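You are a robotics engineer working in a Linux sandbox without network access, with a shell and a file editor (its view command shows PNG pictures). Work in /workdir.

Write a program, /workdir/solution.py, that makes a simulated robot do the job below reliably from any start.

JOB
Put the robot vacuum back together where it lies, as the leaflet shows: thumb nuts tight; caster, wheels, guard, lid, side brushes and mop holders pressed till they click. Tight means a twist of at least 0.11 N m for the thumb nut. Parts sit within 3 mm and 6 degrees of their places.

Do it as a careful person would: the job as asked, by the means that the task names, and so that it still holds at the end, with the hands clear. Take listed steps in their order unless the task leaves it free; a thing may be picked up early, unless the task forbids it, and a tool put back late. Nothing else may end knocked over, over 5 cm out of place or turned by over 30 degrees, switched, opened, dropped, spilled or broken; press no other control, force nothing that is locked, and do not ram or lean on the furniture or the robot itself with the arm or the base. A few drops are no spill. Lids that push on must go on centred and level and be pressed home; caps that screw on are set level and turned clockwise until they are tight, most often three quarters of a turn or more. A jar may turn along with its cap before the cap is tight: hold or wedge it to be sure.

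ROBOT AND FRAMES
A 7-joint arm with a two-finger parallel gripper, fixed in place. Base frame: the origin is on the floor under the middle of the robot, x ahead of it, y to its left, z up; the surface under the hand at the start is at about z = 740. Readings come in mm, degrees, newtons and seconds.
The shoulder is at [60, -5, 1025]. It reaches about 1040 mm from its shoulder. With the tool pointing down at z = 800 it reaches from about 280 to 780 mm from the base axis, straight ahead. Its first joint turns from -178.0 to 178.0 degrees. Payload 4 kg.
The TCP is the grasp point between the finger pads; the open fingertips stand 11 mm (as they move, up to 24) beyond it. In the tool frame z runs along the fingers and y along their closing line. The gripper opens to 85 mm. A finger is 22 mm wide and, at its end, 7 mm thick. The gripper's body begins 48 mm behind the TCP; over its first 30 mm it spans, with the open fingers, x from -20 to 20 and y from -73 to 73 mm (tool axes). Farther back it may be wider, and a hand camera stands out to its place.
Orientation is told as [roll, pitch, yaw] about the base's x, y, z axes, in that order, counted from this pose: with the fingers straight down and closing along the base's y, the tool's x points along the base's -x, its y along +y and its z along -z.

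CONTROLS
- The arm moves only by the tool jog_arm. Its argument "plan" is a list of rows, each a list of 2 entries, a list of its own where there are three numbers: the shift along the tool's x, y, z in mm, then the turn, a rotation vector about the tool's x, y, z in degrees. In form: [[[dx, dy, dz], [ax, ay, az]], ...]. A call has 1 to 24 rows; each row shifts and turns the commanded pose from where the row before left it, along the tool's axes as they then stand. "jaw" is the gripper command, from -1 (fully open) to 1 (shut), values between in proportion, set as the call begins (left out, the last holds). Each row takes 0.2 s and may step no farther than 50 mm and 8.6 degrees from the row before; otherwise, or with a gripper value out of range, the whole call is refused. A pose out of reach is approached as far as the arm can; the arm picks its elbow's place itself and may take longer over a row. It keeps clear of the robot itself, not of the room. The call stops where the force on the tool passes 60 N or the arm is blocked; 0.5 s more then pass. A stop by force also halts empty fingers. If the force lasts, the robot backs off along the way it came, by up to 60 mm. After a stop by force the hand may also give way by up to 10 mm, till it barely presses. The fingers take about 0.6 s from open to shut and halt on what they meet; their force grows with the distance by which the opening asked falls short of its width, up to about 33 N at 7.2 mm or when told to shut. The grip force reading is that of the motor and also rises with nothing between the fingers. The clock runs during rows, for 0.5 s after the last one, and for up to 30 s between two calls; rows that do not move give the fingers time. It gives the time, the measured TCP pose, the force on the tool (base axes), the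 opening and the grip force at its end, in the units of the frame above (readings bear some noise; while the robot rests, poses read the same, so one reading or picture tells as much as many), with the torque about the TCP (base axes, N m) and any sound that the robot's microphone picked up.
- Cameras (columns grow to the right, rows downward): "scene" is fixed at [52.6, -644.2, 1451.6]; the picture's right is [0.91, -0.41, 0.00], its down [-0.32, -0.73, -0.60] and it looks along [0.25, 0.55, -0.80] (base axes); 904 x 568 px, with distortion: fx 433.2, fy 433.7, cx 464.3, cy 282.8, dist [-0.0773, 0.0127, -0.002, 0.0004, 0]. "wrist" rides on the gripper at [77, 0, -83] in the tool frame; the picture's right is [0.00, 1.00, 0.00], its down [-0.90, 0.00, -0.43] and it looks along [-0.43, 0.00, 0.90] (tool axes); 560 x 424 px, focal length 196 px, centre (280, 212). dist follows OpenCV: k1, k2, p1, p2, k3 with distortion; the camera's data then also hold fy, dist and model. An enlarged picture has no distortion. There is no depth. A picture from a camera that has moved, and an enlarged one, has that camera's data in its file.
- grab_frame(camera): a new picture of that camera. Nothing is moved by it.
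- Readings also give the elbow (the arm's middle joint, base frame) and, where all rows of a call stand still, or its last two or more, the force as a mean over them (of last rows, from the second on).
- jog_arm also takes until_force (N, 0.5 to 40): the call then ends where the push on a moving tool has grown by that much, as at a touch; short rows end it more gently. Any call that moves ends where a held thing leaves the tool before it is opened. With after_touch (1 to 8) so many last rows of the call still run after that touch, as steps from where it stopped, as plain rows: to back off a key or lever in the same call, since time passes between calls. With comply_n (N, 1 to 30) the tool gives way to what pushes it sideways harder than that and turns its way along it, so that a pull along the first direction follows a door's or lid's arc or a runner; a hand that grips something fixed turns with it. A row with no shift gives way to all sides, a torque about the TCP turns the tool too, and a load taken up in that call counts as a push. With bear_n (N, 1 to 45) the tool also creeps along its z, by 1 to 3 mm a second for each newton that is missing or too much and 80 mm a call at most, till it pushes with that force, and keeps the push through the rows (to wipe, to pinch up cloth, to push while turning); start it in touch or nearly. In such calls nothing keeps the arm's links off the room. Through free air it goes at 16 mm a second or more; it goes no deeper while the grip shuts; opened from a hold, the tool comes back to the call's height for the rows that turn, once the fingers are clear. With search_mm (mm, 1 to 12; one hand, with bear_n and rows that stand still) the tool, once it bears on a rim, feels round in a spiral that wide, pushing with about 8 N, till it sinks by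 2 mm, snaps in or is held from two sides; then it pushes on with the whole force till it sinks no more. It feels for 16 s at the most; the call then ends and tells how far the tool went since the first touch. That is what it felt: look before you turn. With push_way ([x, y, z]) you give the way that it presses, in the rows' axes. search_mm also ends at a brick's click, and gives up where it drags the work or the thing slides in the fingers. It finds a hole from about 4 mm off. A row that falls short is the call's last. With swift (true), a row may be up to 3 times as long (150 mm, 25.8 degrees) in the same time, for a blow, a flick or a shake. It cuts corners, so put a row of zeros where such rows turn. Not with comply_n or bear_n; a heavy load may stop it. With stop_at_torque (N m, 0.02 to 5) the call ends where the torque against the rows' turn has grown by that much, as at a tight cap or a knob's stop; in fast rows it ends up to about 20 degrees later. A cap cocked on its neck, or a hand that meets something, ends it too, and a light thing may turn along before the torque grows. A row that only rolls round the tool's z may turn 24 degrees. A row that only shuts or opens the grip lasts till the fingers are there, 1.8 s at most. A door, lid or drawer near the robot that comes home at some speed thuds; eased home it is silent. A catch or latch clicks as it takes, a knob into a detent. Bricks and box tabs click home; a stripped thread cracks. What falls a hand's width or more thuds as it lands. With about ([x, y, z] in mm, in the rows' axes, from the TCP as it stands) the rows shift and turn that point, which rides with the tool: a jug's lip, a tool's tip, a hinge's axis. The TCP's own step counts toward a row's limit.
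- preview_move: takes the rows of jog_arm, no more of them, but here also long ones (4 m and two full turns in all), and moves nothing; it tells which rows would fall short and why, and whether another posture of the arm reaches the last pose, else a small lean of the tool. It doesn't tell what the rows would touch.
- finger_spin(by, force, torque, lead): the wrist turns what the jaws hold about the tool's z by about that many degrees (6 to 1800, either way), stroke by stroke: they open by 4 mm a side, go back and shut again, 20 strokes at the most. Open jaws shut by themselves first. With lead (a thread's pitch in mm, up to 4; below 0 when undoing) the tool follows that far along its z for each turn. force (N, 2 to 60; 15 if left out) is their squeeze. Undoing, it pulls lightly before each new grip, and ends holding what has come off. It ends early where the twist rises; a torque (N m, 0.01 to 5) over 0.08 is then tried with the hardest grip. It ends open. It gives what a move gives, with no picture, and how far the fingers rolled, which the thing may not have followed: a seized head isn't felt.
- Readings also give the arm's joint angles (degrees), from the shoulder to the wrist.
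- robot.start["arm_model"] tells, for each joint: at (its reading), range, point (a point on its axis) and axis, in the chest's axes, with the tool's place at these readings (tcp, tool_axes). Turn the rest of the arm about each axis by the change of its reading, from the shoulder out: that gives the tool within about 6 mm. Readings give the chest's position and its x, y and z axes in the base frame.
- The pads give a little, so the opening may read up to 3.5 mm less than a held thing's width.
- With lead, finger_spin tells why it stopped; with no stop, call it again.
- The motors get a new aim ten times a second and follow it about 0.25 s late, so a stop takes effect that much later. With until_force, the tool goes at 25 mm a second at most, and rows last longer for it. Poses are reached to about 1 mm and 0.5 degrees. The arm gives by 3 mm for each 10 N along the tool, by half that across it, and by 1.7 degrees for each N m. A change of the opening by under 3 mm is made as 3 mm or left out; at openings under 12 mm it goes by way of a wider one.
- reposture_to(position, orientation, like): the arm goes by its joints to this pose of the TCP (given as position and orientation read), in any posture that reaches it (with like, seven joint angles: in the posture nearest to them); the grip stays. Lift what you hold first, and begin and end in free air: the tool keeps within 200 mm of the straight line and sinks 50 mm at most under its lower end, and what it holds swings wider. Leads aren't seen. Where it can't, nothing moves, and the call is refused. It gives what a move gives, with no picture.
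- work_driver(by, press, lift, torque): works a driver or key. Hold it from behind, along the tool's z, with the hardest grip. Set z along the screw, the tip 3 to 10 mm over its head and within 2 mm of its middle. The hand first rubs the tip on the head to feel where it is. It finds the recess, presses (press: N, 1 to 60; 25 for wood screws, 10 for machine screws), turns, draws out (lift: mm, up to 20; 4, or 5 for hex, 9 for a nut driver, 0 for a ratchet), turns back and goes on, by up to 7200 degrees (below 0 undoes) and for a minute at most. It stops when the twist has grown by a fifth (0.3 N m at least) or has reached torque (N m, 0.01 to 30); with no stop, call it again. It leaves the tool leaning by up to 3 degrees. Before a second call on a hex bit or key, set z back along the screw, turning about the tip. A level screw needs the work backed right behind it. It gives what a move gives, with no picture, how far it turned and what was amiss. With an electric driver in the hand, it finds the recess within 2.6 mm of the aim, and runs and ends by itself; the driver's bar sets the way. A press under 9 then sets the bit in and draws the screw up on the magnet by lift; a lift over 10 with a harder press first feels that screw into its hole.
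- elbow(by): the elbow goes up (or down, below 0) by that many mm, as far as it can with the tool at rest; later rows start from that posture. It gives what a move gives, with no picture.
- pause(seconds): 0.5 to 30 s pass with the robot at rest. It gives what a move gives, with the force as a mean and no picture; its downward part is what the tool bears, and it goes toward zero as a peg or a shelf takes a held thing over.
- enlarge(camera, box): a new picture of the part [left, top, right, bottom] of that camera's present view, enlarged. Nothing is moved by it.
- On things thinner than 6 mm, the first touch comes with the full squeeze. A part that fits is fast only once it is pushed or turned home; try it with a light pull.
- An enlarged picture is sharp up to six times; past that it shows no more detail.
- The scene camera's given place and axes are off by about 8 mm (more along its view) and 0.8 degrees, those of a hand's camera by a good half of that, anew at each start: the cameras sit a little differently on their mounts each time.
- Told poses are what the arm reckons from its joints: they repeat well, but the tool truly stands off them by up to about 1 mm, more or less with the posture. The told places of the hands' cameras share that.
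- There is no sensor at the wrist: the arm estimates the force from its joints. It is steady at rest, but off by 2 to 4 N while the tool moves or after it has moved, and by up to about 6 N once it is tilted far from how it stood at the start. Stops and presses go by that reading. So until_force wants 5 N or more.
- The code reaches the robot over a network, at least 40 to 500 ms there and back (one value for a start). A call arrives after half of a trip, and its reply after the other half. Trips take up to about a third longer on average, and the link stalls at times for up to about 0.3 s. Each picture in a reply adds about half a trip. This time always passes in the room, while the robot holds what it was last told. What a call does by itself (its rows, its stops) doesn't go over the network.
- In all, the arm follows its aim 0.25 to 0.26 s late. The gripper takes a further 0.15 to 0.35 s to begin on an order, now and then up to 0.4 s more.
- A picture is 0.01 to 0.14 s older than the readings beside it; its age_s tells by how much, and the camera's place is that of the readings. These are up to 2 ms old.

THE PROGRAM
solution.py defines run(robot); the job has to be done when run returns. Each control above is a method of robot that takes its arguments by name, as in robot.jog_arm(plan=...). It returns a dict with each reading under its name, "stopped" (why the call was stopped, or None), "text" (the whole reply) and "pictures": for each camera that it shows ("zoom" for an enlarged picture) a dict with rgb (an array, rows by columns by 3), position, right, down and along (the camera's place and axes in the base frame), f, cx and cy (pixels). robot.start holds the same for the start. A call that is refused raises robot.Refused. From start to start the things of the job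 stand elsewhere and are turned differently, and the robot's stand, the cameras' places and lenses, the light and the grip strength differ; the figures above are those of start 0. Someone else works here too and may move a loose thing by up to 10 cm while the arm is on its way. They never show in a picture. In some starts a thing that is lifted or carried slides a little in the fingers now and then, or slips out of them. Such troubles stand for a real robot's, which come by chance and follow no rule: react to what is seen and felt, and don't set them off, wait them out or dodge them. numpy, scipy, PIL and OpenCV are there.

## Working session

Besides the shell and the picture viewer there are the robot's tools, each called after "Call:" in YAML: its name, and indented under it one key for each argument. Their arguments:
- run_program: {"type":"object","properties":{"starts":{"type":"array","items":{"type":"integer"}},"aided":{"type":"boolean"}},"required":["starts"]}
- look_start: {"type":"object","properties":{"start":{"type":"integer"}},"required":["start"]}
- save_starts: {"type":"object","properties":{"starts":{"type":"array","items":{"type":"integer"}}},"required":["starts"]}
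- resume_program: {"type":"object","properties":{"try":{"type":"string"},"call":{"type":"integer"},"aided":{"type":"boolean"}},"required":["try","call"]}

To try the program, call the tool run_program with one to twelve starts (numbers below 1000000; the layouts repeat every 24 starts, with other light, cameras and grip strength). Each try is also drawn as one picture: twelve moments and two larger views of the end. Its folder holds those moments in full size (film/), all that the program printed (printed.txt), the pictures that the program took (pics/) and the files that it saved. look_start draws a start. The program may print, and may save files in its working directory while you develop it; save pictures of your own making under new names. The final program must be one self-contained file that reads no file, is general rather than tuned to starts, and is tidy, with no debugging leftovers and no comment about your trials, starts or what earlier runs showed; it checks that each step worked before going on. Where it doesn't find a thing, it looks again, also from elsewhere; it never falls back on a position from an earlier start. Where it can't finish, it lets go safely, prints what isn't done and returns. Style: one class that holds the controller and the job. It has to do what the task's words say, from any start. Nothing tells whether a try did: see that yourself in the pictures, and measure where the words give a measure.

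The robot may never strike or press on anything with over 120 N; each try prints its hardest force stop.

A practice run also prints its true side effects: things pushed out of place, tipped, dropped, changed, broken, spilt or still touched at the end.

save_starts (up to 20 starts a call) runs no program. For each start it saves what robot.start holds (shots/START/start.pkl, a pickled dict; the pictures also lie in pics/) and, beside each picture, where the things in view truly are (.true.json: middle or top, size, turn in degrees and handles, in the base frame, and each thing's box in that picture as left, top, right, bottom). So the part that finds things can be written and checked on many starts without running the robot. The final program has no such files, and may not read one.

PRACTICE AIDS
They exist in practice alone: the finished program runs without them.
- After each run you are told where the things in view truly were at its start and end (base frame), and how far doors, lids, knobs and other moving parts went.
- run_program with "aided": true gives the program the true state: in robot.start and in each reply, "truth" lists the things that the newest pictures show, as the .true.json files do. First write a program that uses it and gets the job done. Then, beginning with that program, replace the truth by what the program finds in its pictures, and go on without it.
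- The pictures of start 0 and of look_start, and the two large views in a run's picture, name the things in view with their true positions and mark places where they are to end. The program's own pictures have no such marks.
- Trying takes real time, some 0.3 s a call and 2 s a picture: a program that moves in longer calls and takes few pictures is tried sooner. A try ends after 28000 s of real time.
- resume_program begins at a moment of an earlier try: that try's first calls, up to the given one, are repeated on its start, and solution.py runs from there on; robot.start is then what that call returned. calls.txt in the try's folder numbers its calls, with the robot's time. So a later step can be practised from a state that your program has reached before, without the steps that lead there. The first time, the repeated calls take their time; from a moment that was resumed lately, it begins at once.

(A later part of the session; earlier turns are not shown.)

Call:
run_program:
  starts: [26,27,29,32,33,34,35,36,37,38,39,40]
  aided: true

```text
start 26: the program ran to its end; ended at 1852 s after 1066 calls; force stops 2, the hardest at 65 N; side effects: none; picture: runs/017_start26/film.png
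truly, at the start (base frame, mm): robot vacuum middle [470.0, -28.0, 780.0], turned -93.0 degrees; battery pack middle [564.0, 261.0, 755.0], turned -170.0 degrees; battery cover middle [728.0, 259.0, 747.0], turned -99.0 degrees; brush roller middle [326.0, 303.0, 754.0], turned -93.0 degrees; water cartridge middle [420.0, -445.0, 756.0], turned -170.0 degrees; dust cassette middle [330.0, -279.0, 760.0], turned -86.0 degrees; foam filter middle [406.0, -262.0, 746.0], turned -101.0 degrees; pleated filter middle [421.0, -367.0, 747.0], turned -91.0 degrees; mop pad middle [534.0, -404.0, 747.0], turned 146.0 degrees; mop pad middle [658.0, -369.0, 747.0], turned -61.0 degrees; thumb nut middle [486.0, 303.0, 746.0], turned 101.0 degrees; thumb nut middle [521.0, 195.0, 746.0], turned -126.0 degrees; ball caster middle [428.0, 485.0, 755.0], turned -142.0 degrees; drive wheel middle [532.0, 389.0, 758.0], turned 93.0 degrees; drive wheel middle [718.0, 405.0, 758.0], turned -60.0 degrees; roller guard middle [412.0, 271.0, 748.0], turned -86.0 degrees
truly, at the end (base frame, mm): robot vacuum middle [471.0, -29.0, 780.0], turned -93.0 degrees; battery pack middle [616.0, 136.0, 755.0], turned -141.0 degrees; battery cover middle [552.0, -34.0, 813.0], turned -93.0 degrees; brush roller middle [471.0, -29.0, 793.0], turned 87.0 degrees; water cartridge middle [413.0, -26.0, 800.0], turned -93.0 degrees; dust cassette middle [362.0, -23.0, 786.0], turned -93.0 degrees; mop pad middle [380.0, -117.0, 817.0], turned 172.0 degrees; mop pad middle [389.0, 69.0, 817.0], turned -19.0 degrees; thumb nut middle [548.0, -84.0, 816.0], turned 51.0 degrees; thumb nut middle [553.0, 18.0, 816.0], turned -174.0 degrees; ball caster middle [603.0, -36.0, 807.0], turned 87.0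 degrees; drive wheel middle [477.0, 98.0, 807.0], turned 87.0 degrees; drive wheel middle [464.0, -155.0, 807.0], turned 87.0 degrees; roller guard middle [471.0, -29.0, 810.0], turned 87.0 degrees; side brush middle [565.0, 68.0, 814.0], turned -150.0 degrees; side brush middle [568.0, -144.0, 814.0], turned -33.0 degrees
2 battery pack the hand cannot get at it

start 27: the program ran to its end; ended at 1910 s after 970 calls; force stops 1, the hardest at 65 N; side effects: none; picture: runs/017_start27/film.png
truly, at the start (base frame, mm): robot vacuum middle [406.0, -36.0, 780.0], turned -90.0 degrees; battery pack middle [359.0, 473.0, 755.0], turned 26.0 degrees; battery cover middle [512.0, 363.0, 747.0], turned -71.0 degrees; brush roller middle [245.0, 270.0, 754.0], turned -88.0 degrees; water cartridge middle [389.0, -493.0, 756.0], turned 55.0 degrees; dust cassette middle [275.0, -280.0, 760.0], turned -68.0 degrees; foam filter middle [374.0, -259.0, 746.0], turned -82.0 degrees; pleated filter middle [373.0, -376.0, 747.0], turned -64.0 degrees; mop pad middle [483.0, -354.0, 747.0], turned -109.0 degrees; mop pad middle [583.0, -293.0, 747.0], turned 68.0 degrees; thumb nut middle [608.0, 437.0, 746.0], turned 103.0 degrees; thumb nut middle [283.0, 490.0, 746.0], turned -20.0 degrees; ball caster middle [429.0, 222.0, 755.0], turned -124.0 degrees; drive wheel middle [635.0, 250.0, 758.0], turned -81.0 degrees; drive wheel middle [510.0, 229.0, 758.0], turned 166.0 degrees; roller guard middle [330.0, 244.0, 748.0], turned -96.0 degrees
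truly, at the end (base frame, mm): robot vacuum middle [406.0, -36.0, 780.0], turned -90.0 degrees; battery cover middle [487.0, -35.0, 813.0], turned -90.0 degrees; brush roller middle [406.0, -36.0, 793.0], turned 90.0 degrees; water cartridge middle [349.0, -36.0, 800.0], turned 90.0 degrees; dust cassette middle [298.0, -36.0, 786.0], turned -90.0 degrees; mop pad middle [319.0, 57.0, 817.0], turned -49.0 degrees; mop pad middle [321.0, -130.0, 817.0], turned 69.0 degrees; thumb nut middle [486.0, -86.0, 816.0], turned 30.0 degrees; thumb nut middle [486.0, 16.0, 816.0], turned -90.0 degrees; ball caster middle [538.0, -35.0, 807.0], turned 90.0 degrees; drive wheel middle [405.0, 91.0, 807.0], turned 90.0 degrees; drive wheel middle [407.0, -163.0, 807.0], turned 90.0 degrees; roller guard middle [406.0, -36.0, 810.0], turned 90.0 degrees; side brush middle [501.0, 79.0, 814.0], turned 90.0 degrees; side brush middle [503.0, -133.0, 814.0], turned 91.0 degrees; cassette lid middle [298.0, -36.0, 812.0], turned 91.0 degrees

start 29: the program ran to its end; ended at 2039 s after 922 calls; force stops 2, the hardest at 64 N; side effects: none; picture: runs/017_start29/film.png
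truly, at the start (base frame, mm): robot vacuum middle [467.0, -77.0, 780.0], turned -90.0 degrees; battery pack middle [636.0, 217.0, 755.0], turned -178.0 degrees; battery cover middle [444.0, 350.0, 747.0], turned -91.0 degrees; brush roller middle [258.0, 189.0, 754.0], turned -99.0 degrees; water cartridge middle [640.0, -561.0, 756.0], turned -85.0 degrees; dust cassette middle [273.0, -333.0, 760.0], turned 162.0 degrees; foam filter middle [392.0, -323.0, 746.0], turned -77.0 degrees; pleated filter middle [564.0, -428.0, 747.0], turned -89.0 degrees; mop pad middle [589.0, -327.0, 747.0], turned 124.0 degrees; mop pad middle [551.0, -538.0, 747.0], turned 62.0 degrees; thumb nut middle [429.0, 141.0, 746.0], turned -136.0 degrees; thumb nut middle [353.0, 378.0, 746.0], turned 164.0 degrees; ball caster middle [477.0, 472.0, 755.0], turned -150.0 degrees; drive wheel middle [516.0, 174.0, 758.0], turned 51.0 degrees; drive wheel middle [548.0, 364.0, 758.0], turned 17.0 degrees; roller guard middle [357.0, 220.0, 748.0], turned -91.0 degrees
truly, at the end (base frame, mm): robot vacuum middle [467.0, -77.0, 780.0], turned -90.0 degrees; battery cover middle [548.0, -78.0, 813.0], turned -90.0 degrees; brush roller middle [467.0, -77.0, 793.0], turned 90.0 degrees; water cartridge middle [409.0, -77.0, 800.0], turned -90.0 degrees; dust cassette middle [358.0, -78.0, 786.0], turned 90.0 degrees; mop pad middle [380.0, 15.0, 817.0], turned 154.0 degrees; mop pad middle [380.0, -171.0, 817.0], turned 96.0 degrees; thumb nut middle [547.0, -26.0, 816.0], turned -168.0 degrees; thumb nut middle [547.0, -128.0, 816.0], turned 88.0 degrees; ball caster middle [599.0, -77.0, 807.0], turned 91.0 degrees; drive wheel middle [468.0, -204.0, 807.0], turned -90.0 degrees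; drive wheel middle [466.0, 50.0, 807.0], turned 90.0 degrees; roller guard middle [467.0, -77.0, 810.0], turned 90.0 degrees; side brush middle [562.0, 37.0, 814.0], turned 91.0 degrees; side brush middle [563.0, -175.0, 814.0], turned 91.0 degrees; cassette lid middle [358.0, -78.0, 812.0], turned 90.0 degrees
BAD SEAT foam filter False

start 32: the program ran to its end; ended at 37 s after 13 calls; force stops 0; side effects: none; picture: runs/017_start32/film.png
truly, at the start (base frame, mm): robot vacuum middle [505.0, -71.0, 780.0], turned -89.0 degrees; battery pack middle [550.0, 145.0, 755.0], turned 169.0 degrees; battery cover middle [537.0, 399.0, 747.0], turned 19.0 degrees; brush roller middle [307.0, 203.0, 754.0], turned -91.0 degrees; water cartridge middle [511.0, -597.0, 756.0], turned 163.0 degrees; dust cassette middle [325.0, -332.0, 760.0], turned -105.0 degrees; foam filter middle [432.0, -299.0, 746.0], turned -110.0 degrees; pleated filter middle [330.0, -443.0, 747.0], turned -90.0 degrees; mop pad middle [738.0, -448.0, 747.0], turned 12.0 degrees; mop pad middle [444.0, -440.0, 747.0], turned -110.0 degrees; thumb nut middle [488.0, 227.0, 746.0], turned -170.0 degrees; thumb nut middle [673.0, 310.0, 746.0], turned -74.0 degrees; ball caster middle [500.0, 316.0, 755.0], turned -162.0 degrees; drive wheel middle [595.0, 262.0, 758.0], turned 4.0 degrees; drive wheel middle [397.0, 414.0, 758.0], turned -158.0 degrees; roller guard middle [395.0, 237.0, 748.0], turned -84.0 degrees
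truly, at the end (base frame, mm): robot vacuum middle [505.0, -71.0, 780.0], turned -89.0 degrees; battery pack middle [550.0, 145.0, 755.0], turned 169.0 degrees; battery cover middle [537.0, 399.0, 747.0], turned 19.0 degrees; brush roller middle [307.0, 203.0, 754.0], turned -91.0 degrees; water cartridge middle [511.0, -597.0, 756.0], turned 163.0 degrees; dust cassette middle [325.0, -332.0, 760.0], turned -105.0 degrees; foam filter middle [432.0, -299.0, 746.0], turned -110.0 degrees; pleated filter middle [330.0, -443.0, 747.0], turned -90.0 degrees; mop pad middle [738.0, -448.0, 747.0], turned 12.0 degrees; mop pad middle [444.0, -440.0, 747.0], turned -110.0 degrees; thumb nut middle [488.0, 227.0, 746.0], turned -170.0 degrees; thumb nut middle [673.0, 310.0, 746.0], turned -74.0 degrees; ball caster middle [500.0, 316.0, 755.0], turned -162.0 degrees; drive wheel middle [595.0, 262.0, 758.0], turned 4.0 degrees; drive wheel middle [397.0, 414.0, 758.0], turned -158.0 degrees; roller guard middle [395.0, 237.0, 748.0], turned -84.0 degrees
Traceback (most recent call last):
  File "/workdir/dev/runner.py", line 25, in go
    try: go2(*a,**k)
         ~~~^^^^^^^^
  File "/workdir/dev/runner.py", line 30, in go2
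    a=Assembler(Proxy(robot)); a.calibrate(); a.map_room(); a.survey()
                               ~~~~~~~~~~~^^
  File "/workdir/dev/p5_job.py", line 208, in calibrate
    frame, view = self.find_vacuum()
                  ~~~~~~~~~~~~~~~~^^
  File "/workdir/dev/p5_job.py", line 204, in find_vacuum
    raise RuntimeError("the vacuum is not to be seen")
RuntimeError: the vacuum is not to be seen

start 33: the program ran to its end; ended at 47 s after 29 calls; force stops 0; side effects: none; picture: runs/017_start33/film.png
truly, at the start (base frame, mm): robot vacuum middle [518.0, 175.0, 780.0], turned -89.0 degrees; battery pack middle [506.0, 401.0, 755.0], turned 44.0 degrees; battery cover middle [500.0, 528.0, 747.0], turned -87.0 degrees; brush roller middle [299.0, 444.0, 754.0], turned -96.0 degrees; water cartridge middle [679.0, -355.0, 756.0], turned -26.0 degrees; dust cassette middle [330.0, -177.0, 760.0], turned -24.0 degrees; foam filter middle [340.0, -68.0, 746.0], turned 91.0 degrees; pleated filter middle [495.0, -347.0, 747.0], turned 127.0 degrees; mop pad middle [621.0, -52.0, 747.0], turned -84.0 degrees; mop pad middle [628.0, -153.0, 747.0], turned -101.0 degrees; thumb nut middle [716.0, 549.0, 746.0], turned 43.0 degrees; thumb nut middle [497.0, 681.0, 746.0], turned -158.0 degrees; ball caster middle [322.0, 624.0, 755.0], turned -56.0 degrees; drive wheel middle [627.0, 432.0, 758.0], turned 93.0 degrees; drive wheel middle [595.0, 564.0, 758.0], turned -160.0 degrees; roller guard middle [394.0, 463.0, 748.0], turned -96.0 degrees
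truly, at the end (base frame, mm): robot vacuum middle [518.0, 175.0, 780.0], turned -89.0 degrees; battery pack middle [506.0, 401.0, 755.0], turned 44.0 degrees; battery cover middle [500.0, 528.0, 747.0], turned -87.0 degrees; brush roller middle [299.0, 444.0, 754.0], turned -96.0 degrees; water cartridge middle [679.0, -355.0, 756.0], turned -26.0 degrees; dust cassette middle [330.0, -177.0, 760.0], turned -24.0 degrees; foam filter middle [340.0, -68.0, 746.0], turned 91.0 degrees; pleated filter middle [495.0, -347.0, 747.0], turned 127.0 degrees; mop pad middle [621.0, -52.0, 747.0], turned -84.0 degrees; mop pad middle [628.0, -153.0, 747.0], turned -101.0 degrees; thumb nut middle [716.0, 549.0, 746.0], turned 43.0 degrees; thumb nut middle [497.0, 681.0, 746.0], turned -158.0 degrees; ball caster middle [322.0, 624.0, 755.0], turned -56.0 degrees; drive wheel middle [627.0, 432.0, 758.0], turned 93.0 degrees; drive wheel middle [595.0, 564.0, 758.0], turned -160.0 degrees; roller guard middle [394.0, 463.0, 748.0], turned -96.0 degrees
Traceback (most recent call last):
  File "/workdir/dev/runner.py", line 25, in go
    try: go2(*a,**k)
         ~~~^^^^^^^^
  File "/workdir/dev/runner.py", line 30, in go2
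    a=Assembler(Proxy(robot)); a.calibrate(); a.map_room(); a.survey()
                               ~~~~~~~~~~~^^
  File "/workdir/dev/p5_job.py", line 220, in calibrate
    self.lens, self.vacuum = calibrate(views, frame, None)
                             ~~~~~~~~~^^^^^^^^^^^^^^^^^^^^
  File "/workdir/dev/p3_sight.py", line 137, in calibrate
    raise RuntimeError("the vacuum's edges are not clear in the pictures")
RuntimeError: the vacuum's edges are not clear in the pictures

start 34: the program ran to its end; ended at 1800 s after 967 calls; force stops 1, the hardest at 62 N; side effects: none; picture: runs/017_start34/film.png
truly, at the start (base frame, mm): robot vacuum middle [477.0, -176.0, 780.0], turned -89.0 degrees; battery pack middle [715.0, 208.0, 755.0], turned -30.0 degrees; battery cover middle [605.0, 337.0, 747.0], turned 114.0 degrees; brush roller middle [315.0, 100.0, 754.0], turned -88.0 degrees; water cartridge middle [510.0, -671.0, 756.0], turned 101.0 degrees; dust cassette middle [327.0, -400.0, 760.0], turned -14.0 degrees; foam filter middle [441.0, -429.0, 746.0], turned -81.0 degrees; pleated filter middle [423.0, -556.0, 747.0], turned -88.0 degrees; mop pad middle [626.0, -402.0, 747.0], turned -92.0 degrees; mop pad middle [665.0, -488.0, 747.0], turned -110.0 degrees; thumb nut middle [269.0, 11.0, 746.0], turned -26.0 degrees; thumb nut middle [370.0, 321.0, 746.0], turned -119.0 degrees; ball caster middle [307.0, 237.0, 760.0], turned -61.0 degrees; drive wheel middle [653.0, 65.0, 758.0], turned -162.0 degrees; drive wheel middle [577.0, 187.0, 758.0], turned 124.0 degrees; roller guard middle [434.0, 114.0, 748.0], turned -84.0 degrees
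truly, at the end (base frame, mm): robot vacuum middle [477.0, -176.0, 780.0], turned -89.0 degrees; battery cover middle [557.0, -175.0, 813.0], turned 92.0 degrees; brush roller middle [478.0, -176.0, 793.0], turned 91.0 degrees; water cartridge middle [419.0, -177.0, 800.0], turned 91.0 degrees; dust cassette middle [369.0, -179.0, 786.0], turned -89.0 degrees; mop pad middle [392.0, -270.0, 817.0], turned -106.0 degrees; mop pad middle [389.0, -84.0, 817.0], turned -99.0 degrees; thumb nut middle [558.0, -225.0, 816.0], turned -78.0 degrees; thumb nut middle [556.0, -123.0, 816.0], turned 165.0 degrees; ball caster middle [609.0, -173.0, 807.0], turned -89.0 degrees; drive wheel middle [480.0, -303.0, 807.0], turned 91.0 degrees; drive wheel middle [474.0, -49.0, 807.0], turned 91.0 degrees; roller guard middle [477.0, -176.0, 810.0], turned 91.0 degrees; side brush middle [577.0, -72.0, 814.0], turned -31.0 degrees; side brush middle [573.0, -272.0, 814.0], turned 104.0 degrees; cassette lid middle [369.0, -179.0, 812.0], turned -89.0 degrees

start 35: the program ran to its end; ended at 1584 s after 840 calls; force stops 1, the hardest at 68 N; side effects: none; picture: runs/017_start35/film.png
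truly, at the start (base frame, mm): robot vacuum middle [421.0, -37.0, 780.0], turned -89.0 degrees; battery pack middle [656.0, 344.0, 755.0], turned -98.0 degrees; battery cover middle [460.0, 236.0, 747.0], turned 77.0 degrees; brush roller middle [257.0, 317.0, 754.0], turned -93.0 degrees; water cartridge middle [574.0, -538.0, 756.0], turned 69.0 degrees; dust cassette middle [281.0, -291.0, 760.0], turned 55.0 degrees; foam filter middle [380.0, -273.0, 746.0], turned -85.0 degrees; pleated filter middle [338.0, -587.0, 747.0], turned 1.0 degrees; mop pad middle [710.0, -305.0, 747.0], turned 99.0 degrees; mop pad middle [615.0, -391.0, 747.0], turned 155.0 degrees; thumb nut middle [724.0, 320.0, 746.0], turned -43.0 degrees; thumb nut middle [569.0, 298.0, 746.0], turned -96.0 degrees; ball caster middle [293.0, 499.0, 755.0], turned -75.0 degrees; drive wheel middle [572.0, 193.0, 758.0], turned -61.0 degrees; drive wheel middle [392.0, 493.0, 758.0], turned -58.0 degrees; roller guard middle [347.0, 299.0, 748.0], turned -85.0 degrees
truly, at the end (base frame, mm): robot vacuum middle [421.0, -37.0, 780.0], turned -89.0 degrees; battery cover middle [502.0, -37.0, 813.0], turned 91.0 degrees; brush roller middle [421.0, -37.0, 793.0], turned 91.0 degrees; water cartridge middle [364.0, -38.0, 800.0], turned -89.0 degrees; dust cassette middle [313.0, -40.0, 786.0], turned 91.0 degrees; mop pad middle [337.0, -132.0, 817.0], turned 99.0 degrees; mop pad middle [334.0, 54.0, 817.0], turned -156.0 degrees; thumb nut middle [501.0, 15.0, 816.0], turned -87.0 degrees; thumb nut middle [502.0, -87.0, 816.0], turned -155.0 degrees; ball caster middle [303.0, 514.0, 755.0], turned -65.0 degrees; drive wheel middle [424.0, -164.0, 807.0], turned 91.0 degrees; drive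 wheel middle [419.0, 90.0, 807.0], turned -89.0 degrees; roller guard middle [421.0, -37.0, 810.0], turned 91.0 degrees; side brush middle [508.0, 67.0, 814.0], turned -159.0 degrees; side brush middle [526.0, -146.0, 814.0], turned -30.0 degrees; cassette lid middle [313.0, -40.0, 812.0], turned -89.0 degrees
1 ball caster the fingers did not close on it

start 36: the program ran to its end; ended at 1600 s after 801 calls; force stops 2, the hardest at 64 N; side effects: none; picture: runs/017_start36/film.png
truly, at the start (base frame, mm): robot vacuum middle [430.0, -30.0, 780.0], turned -90.0 degrees; battery pack middle [654.0, 205.0, 755.0], turned 18.0 degrees; battery cover middle [460.0, 360.0, 747.0], turned -92.0 degrees; brush roller middle [265.0, 264.0, 754.0], turned -81.0 degrees; water cartridge middle [345.0, -486.0, 756.0], turned 16.0 degrees; dust cassette middle [315.0, -257.0, 760.0], turned -10.0 degrees; foam filter middle [280.0, -357.0, 746.0], turned 164.0 degrees; pleated filter middle [390.0, -352.0, 747.0], turned 110.0 degrees; mop pad middle [589.0, -278.0, 747.0], turned 109.0 degrees; mop pad middle [687.0, -374.0, 747.0], turned 80.0 degrees; thumb nut middle [469.0, 259.0, 746.0], turned -16.0 degrees; thumb nut middle [541.0, 225.0, 746.0], turned 157.0 degrees; ball caster middle [353.0, 474.0, 755.0], turned 23.0 degrees; drive wheel middle [660.0, 373.0, 758.0], turned -33.0 degrees; drive wheel middle [544.0, 417.0, 758.0], turned 171.0 degrees; roller guard middle [355.0, 271.0, 748.0], turned -94.0 degrees
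truly, at the end (base frame, mm): robot vacuum middle [430.0, -30.0, 780.0], turned -90.0 degrees; battery cover middle [511.0, -31.0, 813.0], turned -90.0 degrees; brush roller middle [430.0, -30.0, 793.0], turned 90.0 degrees; water cartridge middle [373.0, -30.0, 800.0], turned 90.0 degrees; dust cassette middle [322.0, -30.0, 786.0], turned -90.0 degrees; mop pad middle [344.0, 63.0, 817.0], turned 154.0 degrees; mop pad middle [343.0, -124.0, 817.0], turned 126.0 degrees; thumb nut middle [510.0, -81.0, 816.0], turned -75.0 degrees; thumb nut middle [510.0, 21.0, 816.0], turned 110.0 degrees; ball caster middle [562.0, -30.0, 807.0], turned 90.0 degrees; drive wheel middle [430.0, 97.0, 807.0], turned 90.0 degrees; drive wheel middle [430.0, -157.0, 807.0], turned 90.0 degrees; roller guard middle [430.0, -30.0, 810.0], turned 90.0 degrees; side brush middle [519.0, 72.0, 814.0], turned -149.0 degrees; side brush middle [533.0, -140.0, 814.0], turned -31.0 degrees; cassette lid middle [322.0, -30.0, 812.0], turned 90.0 degrees

start 37: the program ran to its end; ended at 1555 s after 840 calls; force stops 0; side effects: none; picture: runs/017_start37/film.png
truly, at the start (base frame, mm): robot vacuum middle [561.0, -84.0, 780.0], turned -91.0 degrees; battery pack middle [652.0, 196.0, 755.0], turned 61.0 degrees; battery cover middle [596.0, 433.0, 747.0], turned 61.0 degrees; brush roller middle [400.0, 192.0, 754.0], turned -94.0 degrees; water cartridge middle [520.0, -449.0, 756.0], turned -84.0 degrees; dust cassette middle [449.0, -330.0, 760.0], turned -93.0 degrees; foam filter middle [523.0, -315.0, 746.0], turned -88.0 degrees; pleated filter middle [454.0, -442.0, 747.0], turned 106.0 degrees; mop pad middle [705.0, -319.0, 747.0], turned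 -18.0 degrees; mop pad middle [765.0, -411.0, 747.0], turned -132.0 degrees; thumb nut middle [446.0, 455.0, 746.0], turned 115.0 degrees; thumb nut middle [511.0, 386.0, 746.0], turned -3.0 degrees; ball caster middle [441.0, 385.0, 755.0], turned -73.0 degrees; drive wheel middle [756.0, 178.0, 758.0], turned 22.0 degrees; drive wheel middle [713.0, 334.0, 758.0], turned 101.0 degrees; roller guard middle [515.0, 204.0, 748.0], turned -66.0 degrees
truly, at the end (base frame, mm): robot vacuum middle [561.0, -84.0, 780.0], turned -91.0 degrees; battery cover middle [642.0, -86.0, 813.0], turned 89.0 degrees; brush roller middle [561.0, -84.0, 793.0], turned 89.0 degrees; water cartridge middle [504.0, -83.0, 800.0], turned -91.0 degrees; dust cassette middle [453.0, -82.0, 786.0], turned -91.0 degrees; mop pad middle [473.0, -176.0, 817.0], turned -4.0 degrees; mop pad middle [476.0, 10.0, 817.0], turned 12.0 degrees; thumb nut middle [642.0, -34.0, 816.0], turned 51.0 degrees; thumb nut middle [640.0, -136.0, 816.0], turned -84.0 degrees; ball caster middle [693.0, -86.0, 807.0], turned 89.0 degrees; drive wheel middle [559.0, -211.0, 807.0], turned 89.0 degrees; drive wheel middle [563.0, 43.0, 807.0], turned 89.0 degrees; roller guard middle [561.0, -84.0, 810.0], turned 89.0 degrees; side brush middle [666.0, 16.0, 814.0], turned -31.0 degrees; side brush middle [655.0, -184.0, 814.0], turned 88.0 degrees; cassette lid middle [453.0, -82.0, 812.0], turned -91.0 degrees

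start 38: the program ran to its end; ended at 2071 s after 759 calls; force stops 1, the hardest at 63 N; side effects: none; picture: runs/017_start38/film.png
truly, at the start (base frame, mm): robot vacuum middle [396.0, -60.0, 780.0], turned -91.0 degrees; battery pack middle [295.0, 406.0, 755.0], turned -101.0 degrees; battery cover middle [464.0, 322.0, 747.0], turned -77.0 degrees; brush roller middle [266.0, 246.0, 754.0], turned -78.0 degrees; water cartridge middle [580.0, -503.0, 756.0], turned 90.0 degrees; dust cassette middle [263.0, -365.0, 760.0], turned -98.0 degrees; foam filter middle [358.0, -335.0, 746.0], turned 170.0 degrees; pleated filter middle [744.0, -427.0, 747.0], turned 88.0 degrees; mop pad middle [602.0, -306.0, 747.0], turned 76.0 degrees; mop pad middle [561.0, -401.0, 747.0], turned -89.0 degrees; thumb nut middle [458.0, 136.0, 746.0], turned -12.0 degrees; thumb nut middle [633.0, 274.0, 746.0], turned -178.0 degrees; ball caster middle [434.0, 448.0, 755.0], turned 65.0 degrees; drive wheel middle [630.0, 192.0, 758.0], turned -5.0 degrees; drive wheel middle [547.0, 318.0, 771.0], turned 4.0 degrees; roller guard middle [364.0, 233.0, 748.0], turned -86.0 degrees
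truly, at the end (base frame, mm): robot vacuum middle [397.0, -60.0, 780.0], turned -91.0 degrees; battery cover middle [478.0, -62.0, 813.0], turned -91.0 degrees; brush roller middle [396.0, -61.0, 793.0], turned 89.0 degrees; water cartridge middle [339.0, -60.0, 800.0], turned -91.0 degrees; dust cassette middle [288.0, -60.0, 786.0], turned -91.0 degrees; mop pad middle [309.0, -153.0, 817.0], turned 76.0 degrees; mop pad middle [561.0, -401.0, 747.0], turned -89.0 degrees; thumb nut middle [476.0, -112.0, 816.0], turned -89.0 degrees; thumb nut middle [477.0, -10.0, 816.0], turned 122.0 degrees; ball caster middle [529.0, -62.0, 807.0], turned 89.0 degrees; drive wheel middle [398.0, 67.0, 807.0], turned 89.0 degrees; drive wheel middle [395.0, -187.0, 807.0], turned -91.0 degrees; roller guard middle [397.0, -60.0, 810.0], turned 89.0 degrees; side brush middle [485.0, -171.0, 814.0], turned -151.0 degrees; side brush middle [494.0, 53.0, 814.0], turned 90.0 degrees; cassette lid middle [288.0, -60.0, 812.0], turned 89.0 degrees
16 mop holder the hand cannot get at it
18 mop pad the hand cannot get at it

start 39: the program ran to its end; ended at 1837 s after 964 calls; force stops 2, the hardest at 64 N; side effects: none; picture: runs/017_start39/film.png
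truly, at the start (base frame, mm): robot vacuum middle [530.0, -30.0, 780.0], turned -90.0 degrees; battery pack middle [650.0, 197.0, 755.0], turned -120.0 degrees; battery cover middle [539.0, 446.0, 747.0], turned -179.0 degrees; brush roller middle [344.0, 268.0, 754.0], turned 81.0 degrees; water cartridge middle [387.0, -508.0, 756.0], turned 149.0 degrees; dust cassette middle [376.0, -247.0, 760.0], turned 3.0 degrees; foam filter middle [498.0, -365.0, 746.0], turned -112.0 degrees; pleated filter middle [467.0, -489.0, 747.0], turned 81.0 degrees; mop pad middle [738.0, -265.0, 747.0], turned -123.0 degrees; mop pad middle [726.0, -375.0, 747.0], turned 9.0 degrees; thumb nut middle [562.0, 182.0, 746.0], turned -159.0 degrees; thumb nut middle [850.0, 325.0, 746.0], turned 143.0 degrees; ball caster middle [571.0, 259.0, 755.0], turned -156.0 degrees; drive wheel middle [597.0, 351.0, 758.0], turned 66.0 degrees; drive wheel middle [736.0, 227.0, 758.0], turned -1.0 degrees; roller guard middle [450.0, 267.0, 748.0], turned -89.0 degrees
truly, at the end (base frame, mm): robot vacuum middle [530.0, -30.0, 780.0], turned -90.0 degrees; battery cover middle [611.0, -31.0, 813.0], turned 90.0 degrees; brush roller middle [531.0, -30.0, 793.0], turned -90.0 degrees; water cartridge middle [473.0, -30.0, 800.0], turned -90.0 degrees; dust cassette middle [422.0, -30.0, 786.0], turned -90.0 degrees; mop pad middle [444.0, -123.0, 817.0], turned -134.0 degrees; mop pad middle [444.0, 63.0, 817.0], turned 53.0 degrees; thumb nut middle [610.0, 21.0, 816.0], turned 145.0 degrees; thumb nut middle [610.0, -81.0, 816.0], turned 175.0 degrees; ball caster middle [662.0, -30.0, 807.0], turned -90.0 degrees; drive wheel middle [531.0, 97.0, 807.0], turned 90.0 degrees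; drive wheel middle [530.0, -157.0, 807.0], turned 90.0 degrees; roller guard middle [530.0, -30.0, 810.0], turned 90.0 degrees; side brush middle [626.0, 84.0, 814.0], turned 90.0 degrees; side brush middle [619.0, -140.0, 814.0], turned -150.0 degrees; cassette lid middle [422.0, -30.0, 812.0], turned -90.0 degrees

start 40: the program ran to its end; ended at 1879 s after 970 calls; force stops 1, the hardest at 63 N; side effects: none; picture: runs/017_start40/film.png
truly, at the start (base frame, mm): robot vacuum middle [524.0, 18.0, 780.0], turned -93.0 degrees; battery pack middle [613.0, 274.0, 755.0], turned 71.0 degrees; battery cover middle [613.0, 554.0, 747.0], turned -158.0 degrees; brush roller middle [377.0, 321.0, 754.0], turned -96.0 degrees; water cartridge middle [592.0, -420.0, 756.0], turned 147.0 degrees; dust cassette middle [377.0, -229.0, 760.0], turned -104.0 degrees; foam filter middle [466.0, -209.0, 746.0], turned -85.0 degrees; pleated filter middle [472.0, -370.0, 747.0], turned -95.0 degrees; mop pad middle [699.0, -217.0, 747.0], turned 50.0 degrees; mop pad middle [698.0, -327.0, 747.0], turned -114.0 degrees; thumb nut middle [360.0, 507.0, 746.0], turned -85.0 degrees; thumb nut middle [440.0, 560.0, 746.0], turned -95.0 degrees; ball caster middle [395.0, 456.0, 755.0], turned 164.0 degrees; drive wheel middle [823.0, 258.0, 758.0], turned -66.0 degrees; drive wheel middle [739.0, 406.0, 758.0], turned 97.0 degrees; roller guard middle [479.0, 315.0, 748.0], turned -94.0 degrees
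truly, at the end (base frame, mm): robot vacuum middle [524.0, 18.0, 780.0], turned -92.0 degrees; battery cover middle [605.0, 14.0, 813.0], turned -93.0 degrees; brush roller middle [524.0, 18.0, 793.0], turned -93.0 degrees; water cartridge middle [466.0, 20.0, 800.0], turned -92.0 degrees; dust cassette middle [416.0, 22.0, 786.0], turned 88.0 degrees; mop pad middle [434.0, -72.0, 817.0], turned 50.0 degrees; mop pad middle [442.0, 114.0, 817.0], turned -71.0 degrees; thumb nut middle [606.0, 65.0, 816.0], turned -152.0 degrees; thumb nut middle [602.0, -37.0, 816.0], turned -173.0 degrees; ball caster middle [656.0, 12.0, 807.0], turned -92.0 degrees; drive wheel middle [519.0, -109.0, 807.0], turned 88.0 degrees; drive wheel middle [530.0, 145.0, 807.0], turned 88.0 degrees; roller guard middle [524.0, 18.0, 810.0], turned -92.0 degrees; side brush middle [625.0, 127.0, 814.0], turned 88.0 degrees; side brush middle [609.0, -96.0, 814.0], turned -153.0 degrees; cassette lid middle [416.0, 22.0, 812.0], turned 88.0 degrees
```

```bash
cd /workdir; ls; ls dev; wc -l dev/p*.py; cat dev/runner.py; cat dev/sum.sh; cat dev/step.sh
```

```text
dev
pics
runs
shots
solution.py
start0
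__pycache__
base.py
chk.py
collect.py
ed.py
fitparts.py
fitvac.py
lens0.npy
lg.sh
mont.py
nutfit.py
nutfit2.py
nutfit3.py
nutshots.py
old
p1_geom.py
p2_things.py
p3_sight.py
p4_plan.py
p5_job.py
plantest.py
refit.py
replay.py
runner.py
showp.py
step.sh
sum.sh
survey0.pkl
survey1.pkl
tab.py
tracer.py
truth.py
vis.py
  321 dev/p1_geom.py
  216 dev/p2_things.py
  257 dev/p3_sight.py
   82 dev/p4_plan.py
  601 dev/p5_job.py
   20 dev/plantest.py
 1497 total
import sys,time,pickle,json,os,collections,traceback
from p5_job import *
import tracer
class Proxy:
    def __init__(s,r,n=0): s._r=r; s.n=n; s.start=r.start; s.Refused=r.Refused
    def __getattr__(s,k):
        f=getattr(s._r,k)
        def g(**kw):
            out=f(**kw); s.n+=1; return out
        return g
BY={k.name:k for k in KINDS}
def save(a,tag):
    d={k:v for k,v in a.__dict__.items() if k not in('robot','grasps')}
    pickle.dump((a.robot.n,d),open(f'ck_{tag}.pkl','wb')); tracer.log('#### checkpoint',tag,'call',a.robot.n)
def load(robot,path):
    n,d=pickle.load(open(path,'rb')); a=Assembler.__new__(Assembler); a.__dict__.update(d); a.robot=Proxy(robot,n)
    a.__dict__.setdefault('bias',np.zeros(3)); a.__dict__.setdefault('mishaps',[])
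    a.grasps={k.name:grasps_of(k) for k in KINDS}
    for p in a.loose+a.seated:
        p.kind=BY[p.kind.name]
        if hasattr(p,'seat'): p.seat[2,3]=p.kind.level
    return a
STEPS=[(k,p) for k in KINDS for p in k.seats]
def go(*a,**k):
    try: go2(*a,**k)
    except Exception: print(traceback.format_exc()[-700:])
def go2(robot,ck=None,first=0,last=20):
    if ck: a=load(robot,ck)
    else:
        a=Assembler(Proxy(robot)); a.calibrate(); a.map_room(); a.survey()
        c=collections.Counter(p.kind.name for p in a.loose)
        tracer.log('## wrong counts',{k.name:c[k.name] for k in KINDS if c[k.name]!=len(k.seats)})
    for i in range(first,last):
        save(a,i); k,p=STEPS[i]
        try: a.fit_part(k,p)
        except RuntimeError as e:
            print(i,k.name,e); tracer.log('## FAILED',e)
            if a.held: break
            a.back_off()
    save(a,last)
    if not a.held: trace('view',a,a.look_at(a.vacuum[:3,3],330,380))
#!/bin/bash
# troubles of runs
for r in "$@"; do echo "=== $r $(tail -1 $r/calls.txt | cut -c1-20)"; awk '/checkpoint/{step=$3} /TROUBLE|FAILED|BAD|wrong counts/{sub(/^## /,""); printf "[%s] %s; ",step,$0} /heard/&&!/snap/{match($0,/heard[^,}]*/); printf "[%s] %s; ",step,substr($0,RSTART,RLENGTH)}' $r/log.txt; echo; done
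#!/bin/bash
# notes of one step: step.sh RUN N [all]
if [ -z "$3" ]; then awk "/checkpoint $2 /{p=1;print;next} /checkpoint/{p=0} p" $1/log.txt | grep '##\|   view' | grep -v 'vacuum \[' | sed 's/^## //; s/^   view /v/' | tr '\n' '|' | cut -c1-${W:-3000}; echo
else awk "/checkpoint $2 /{p=1;print;next} /checkpoint/{p=0} p" $1/log.txt | cut -c1-${W:-170}; fi
```

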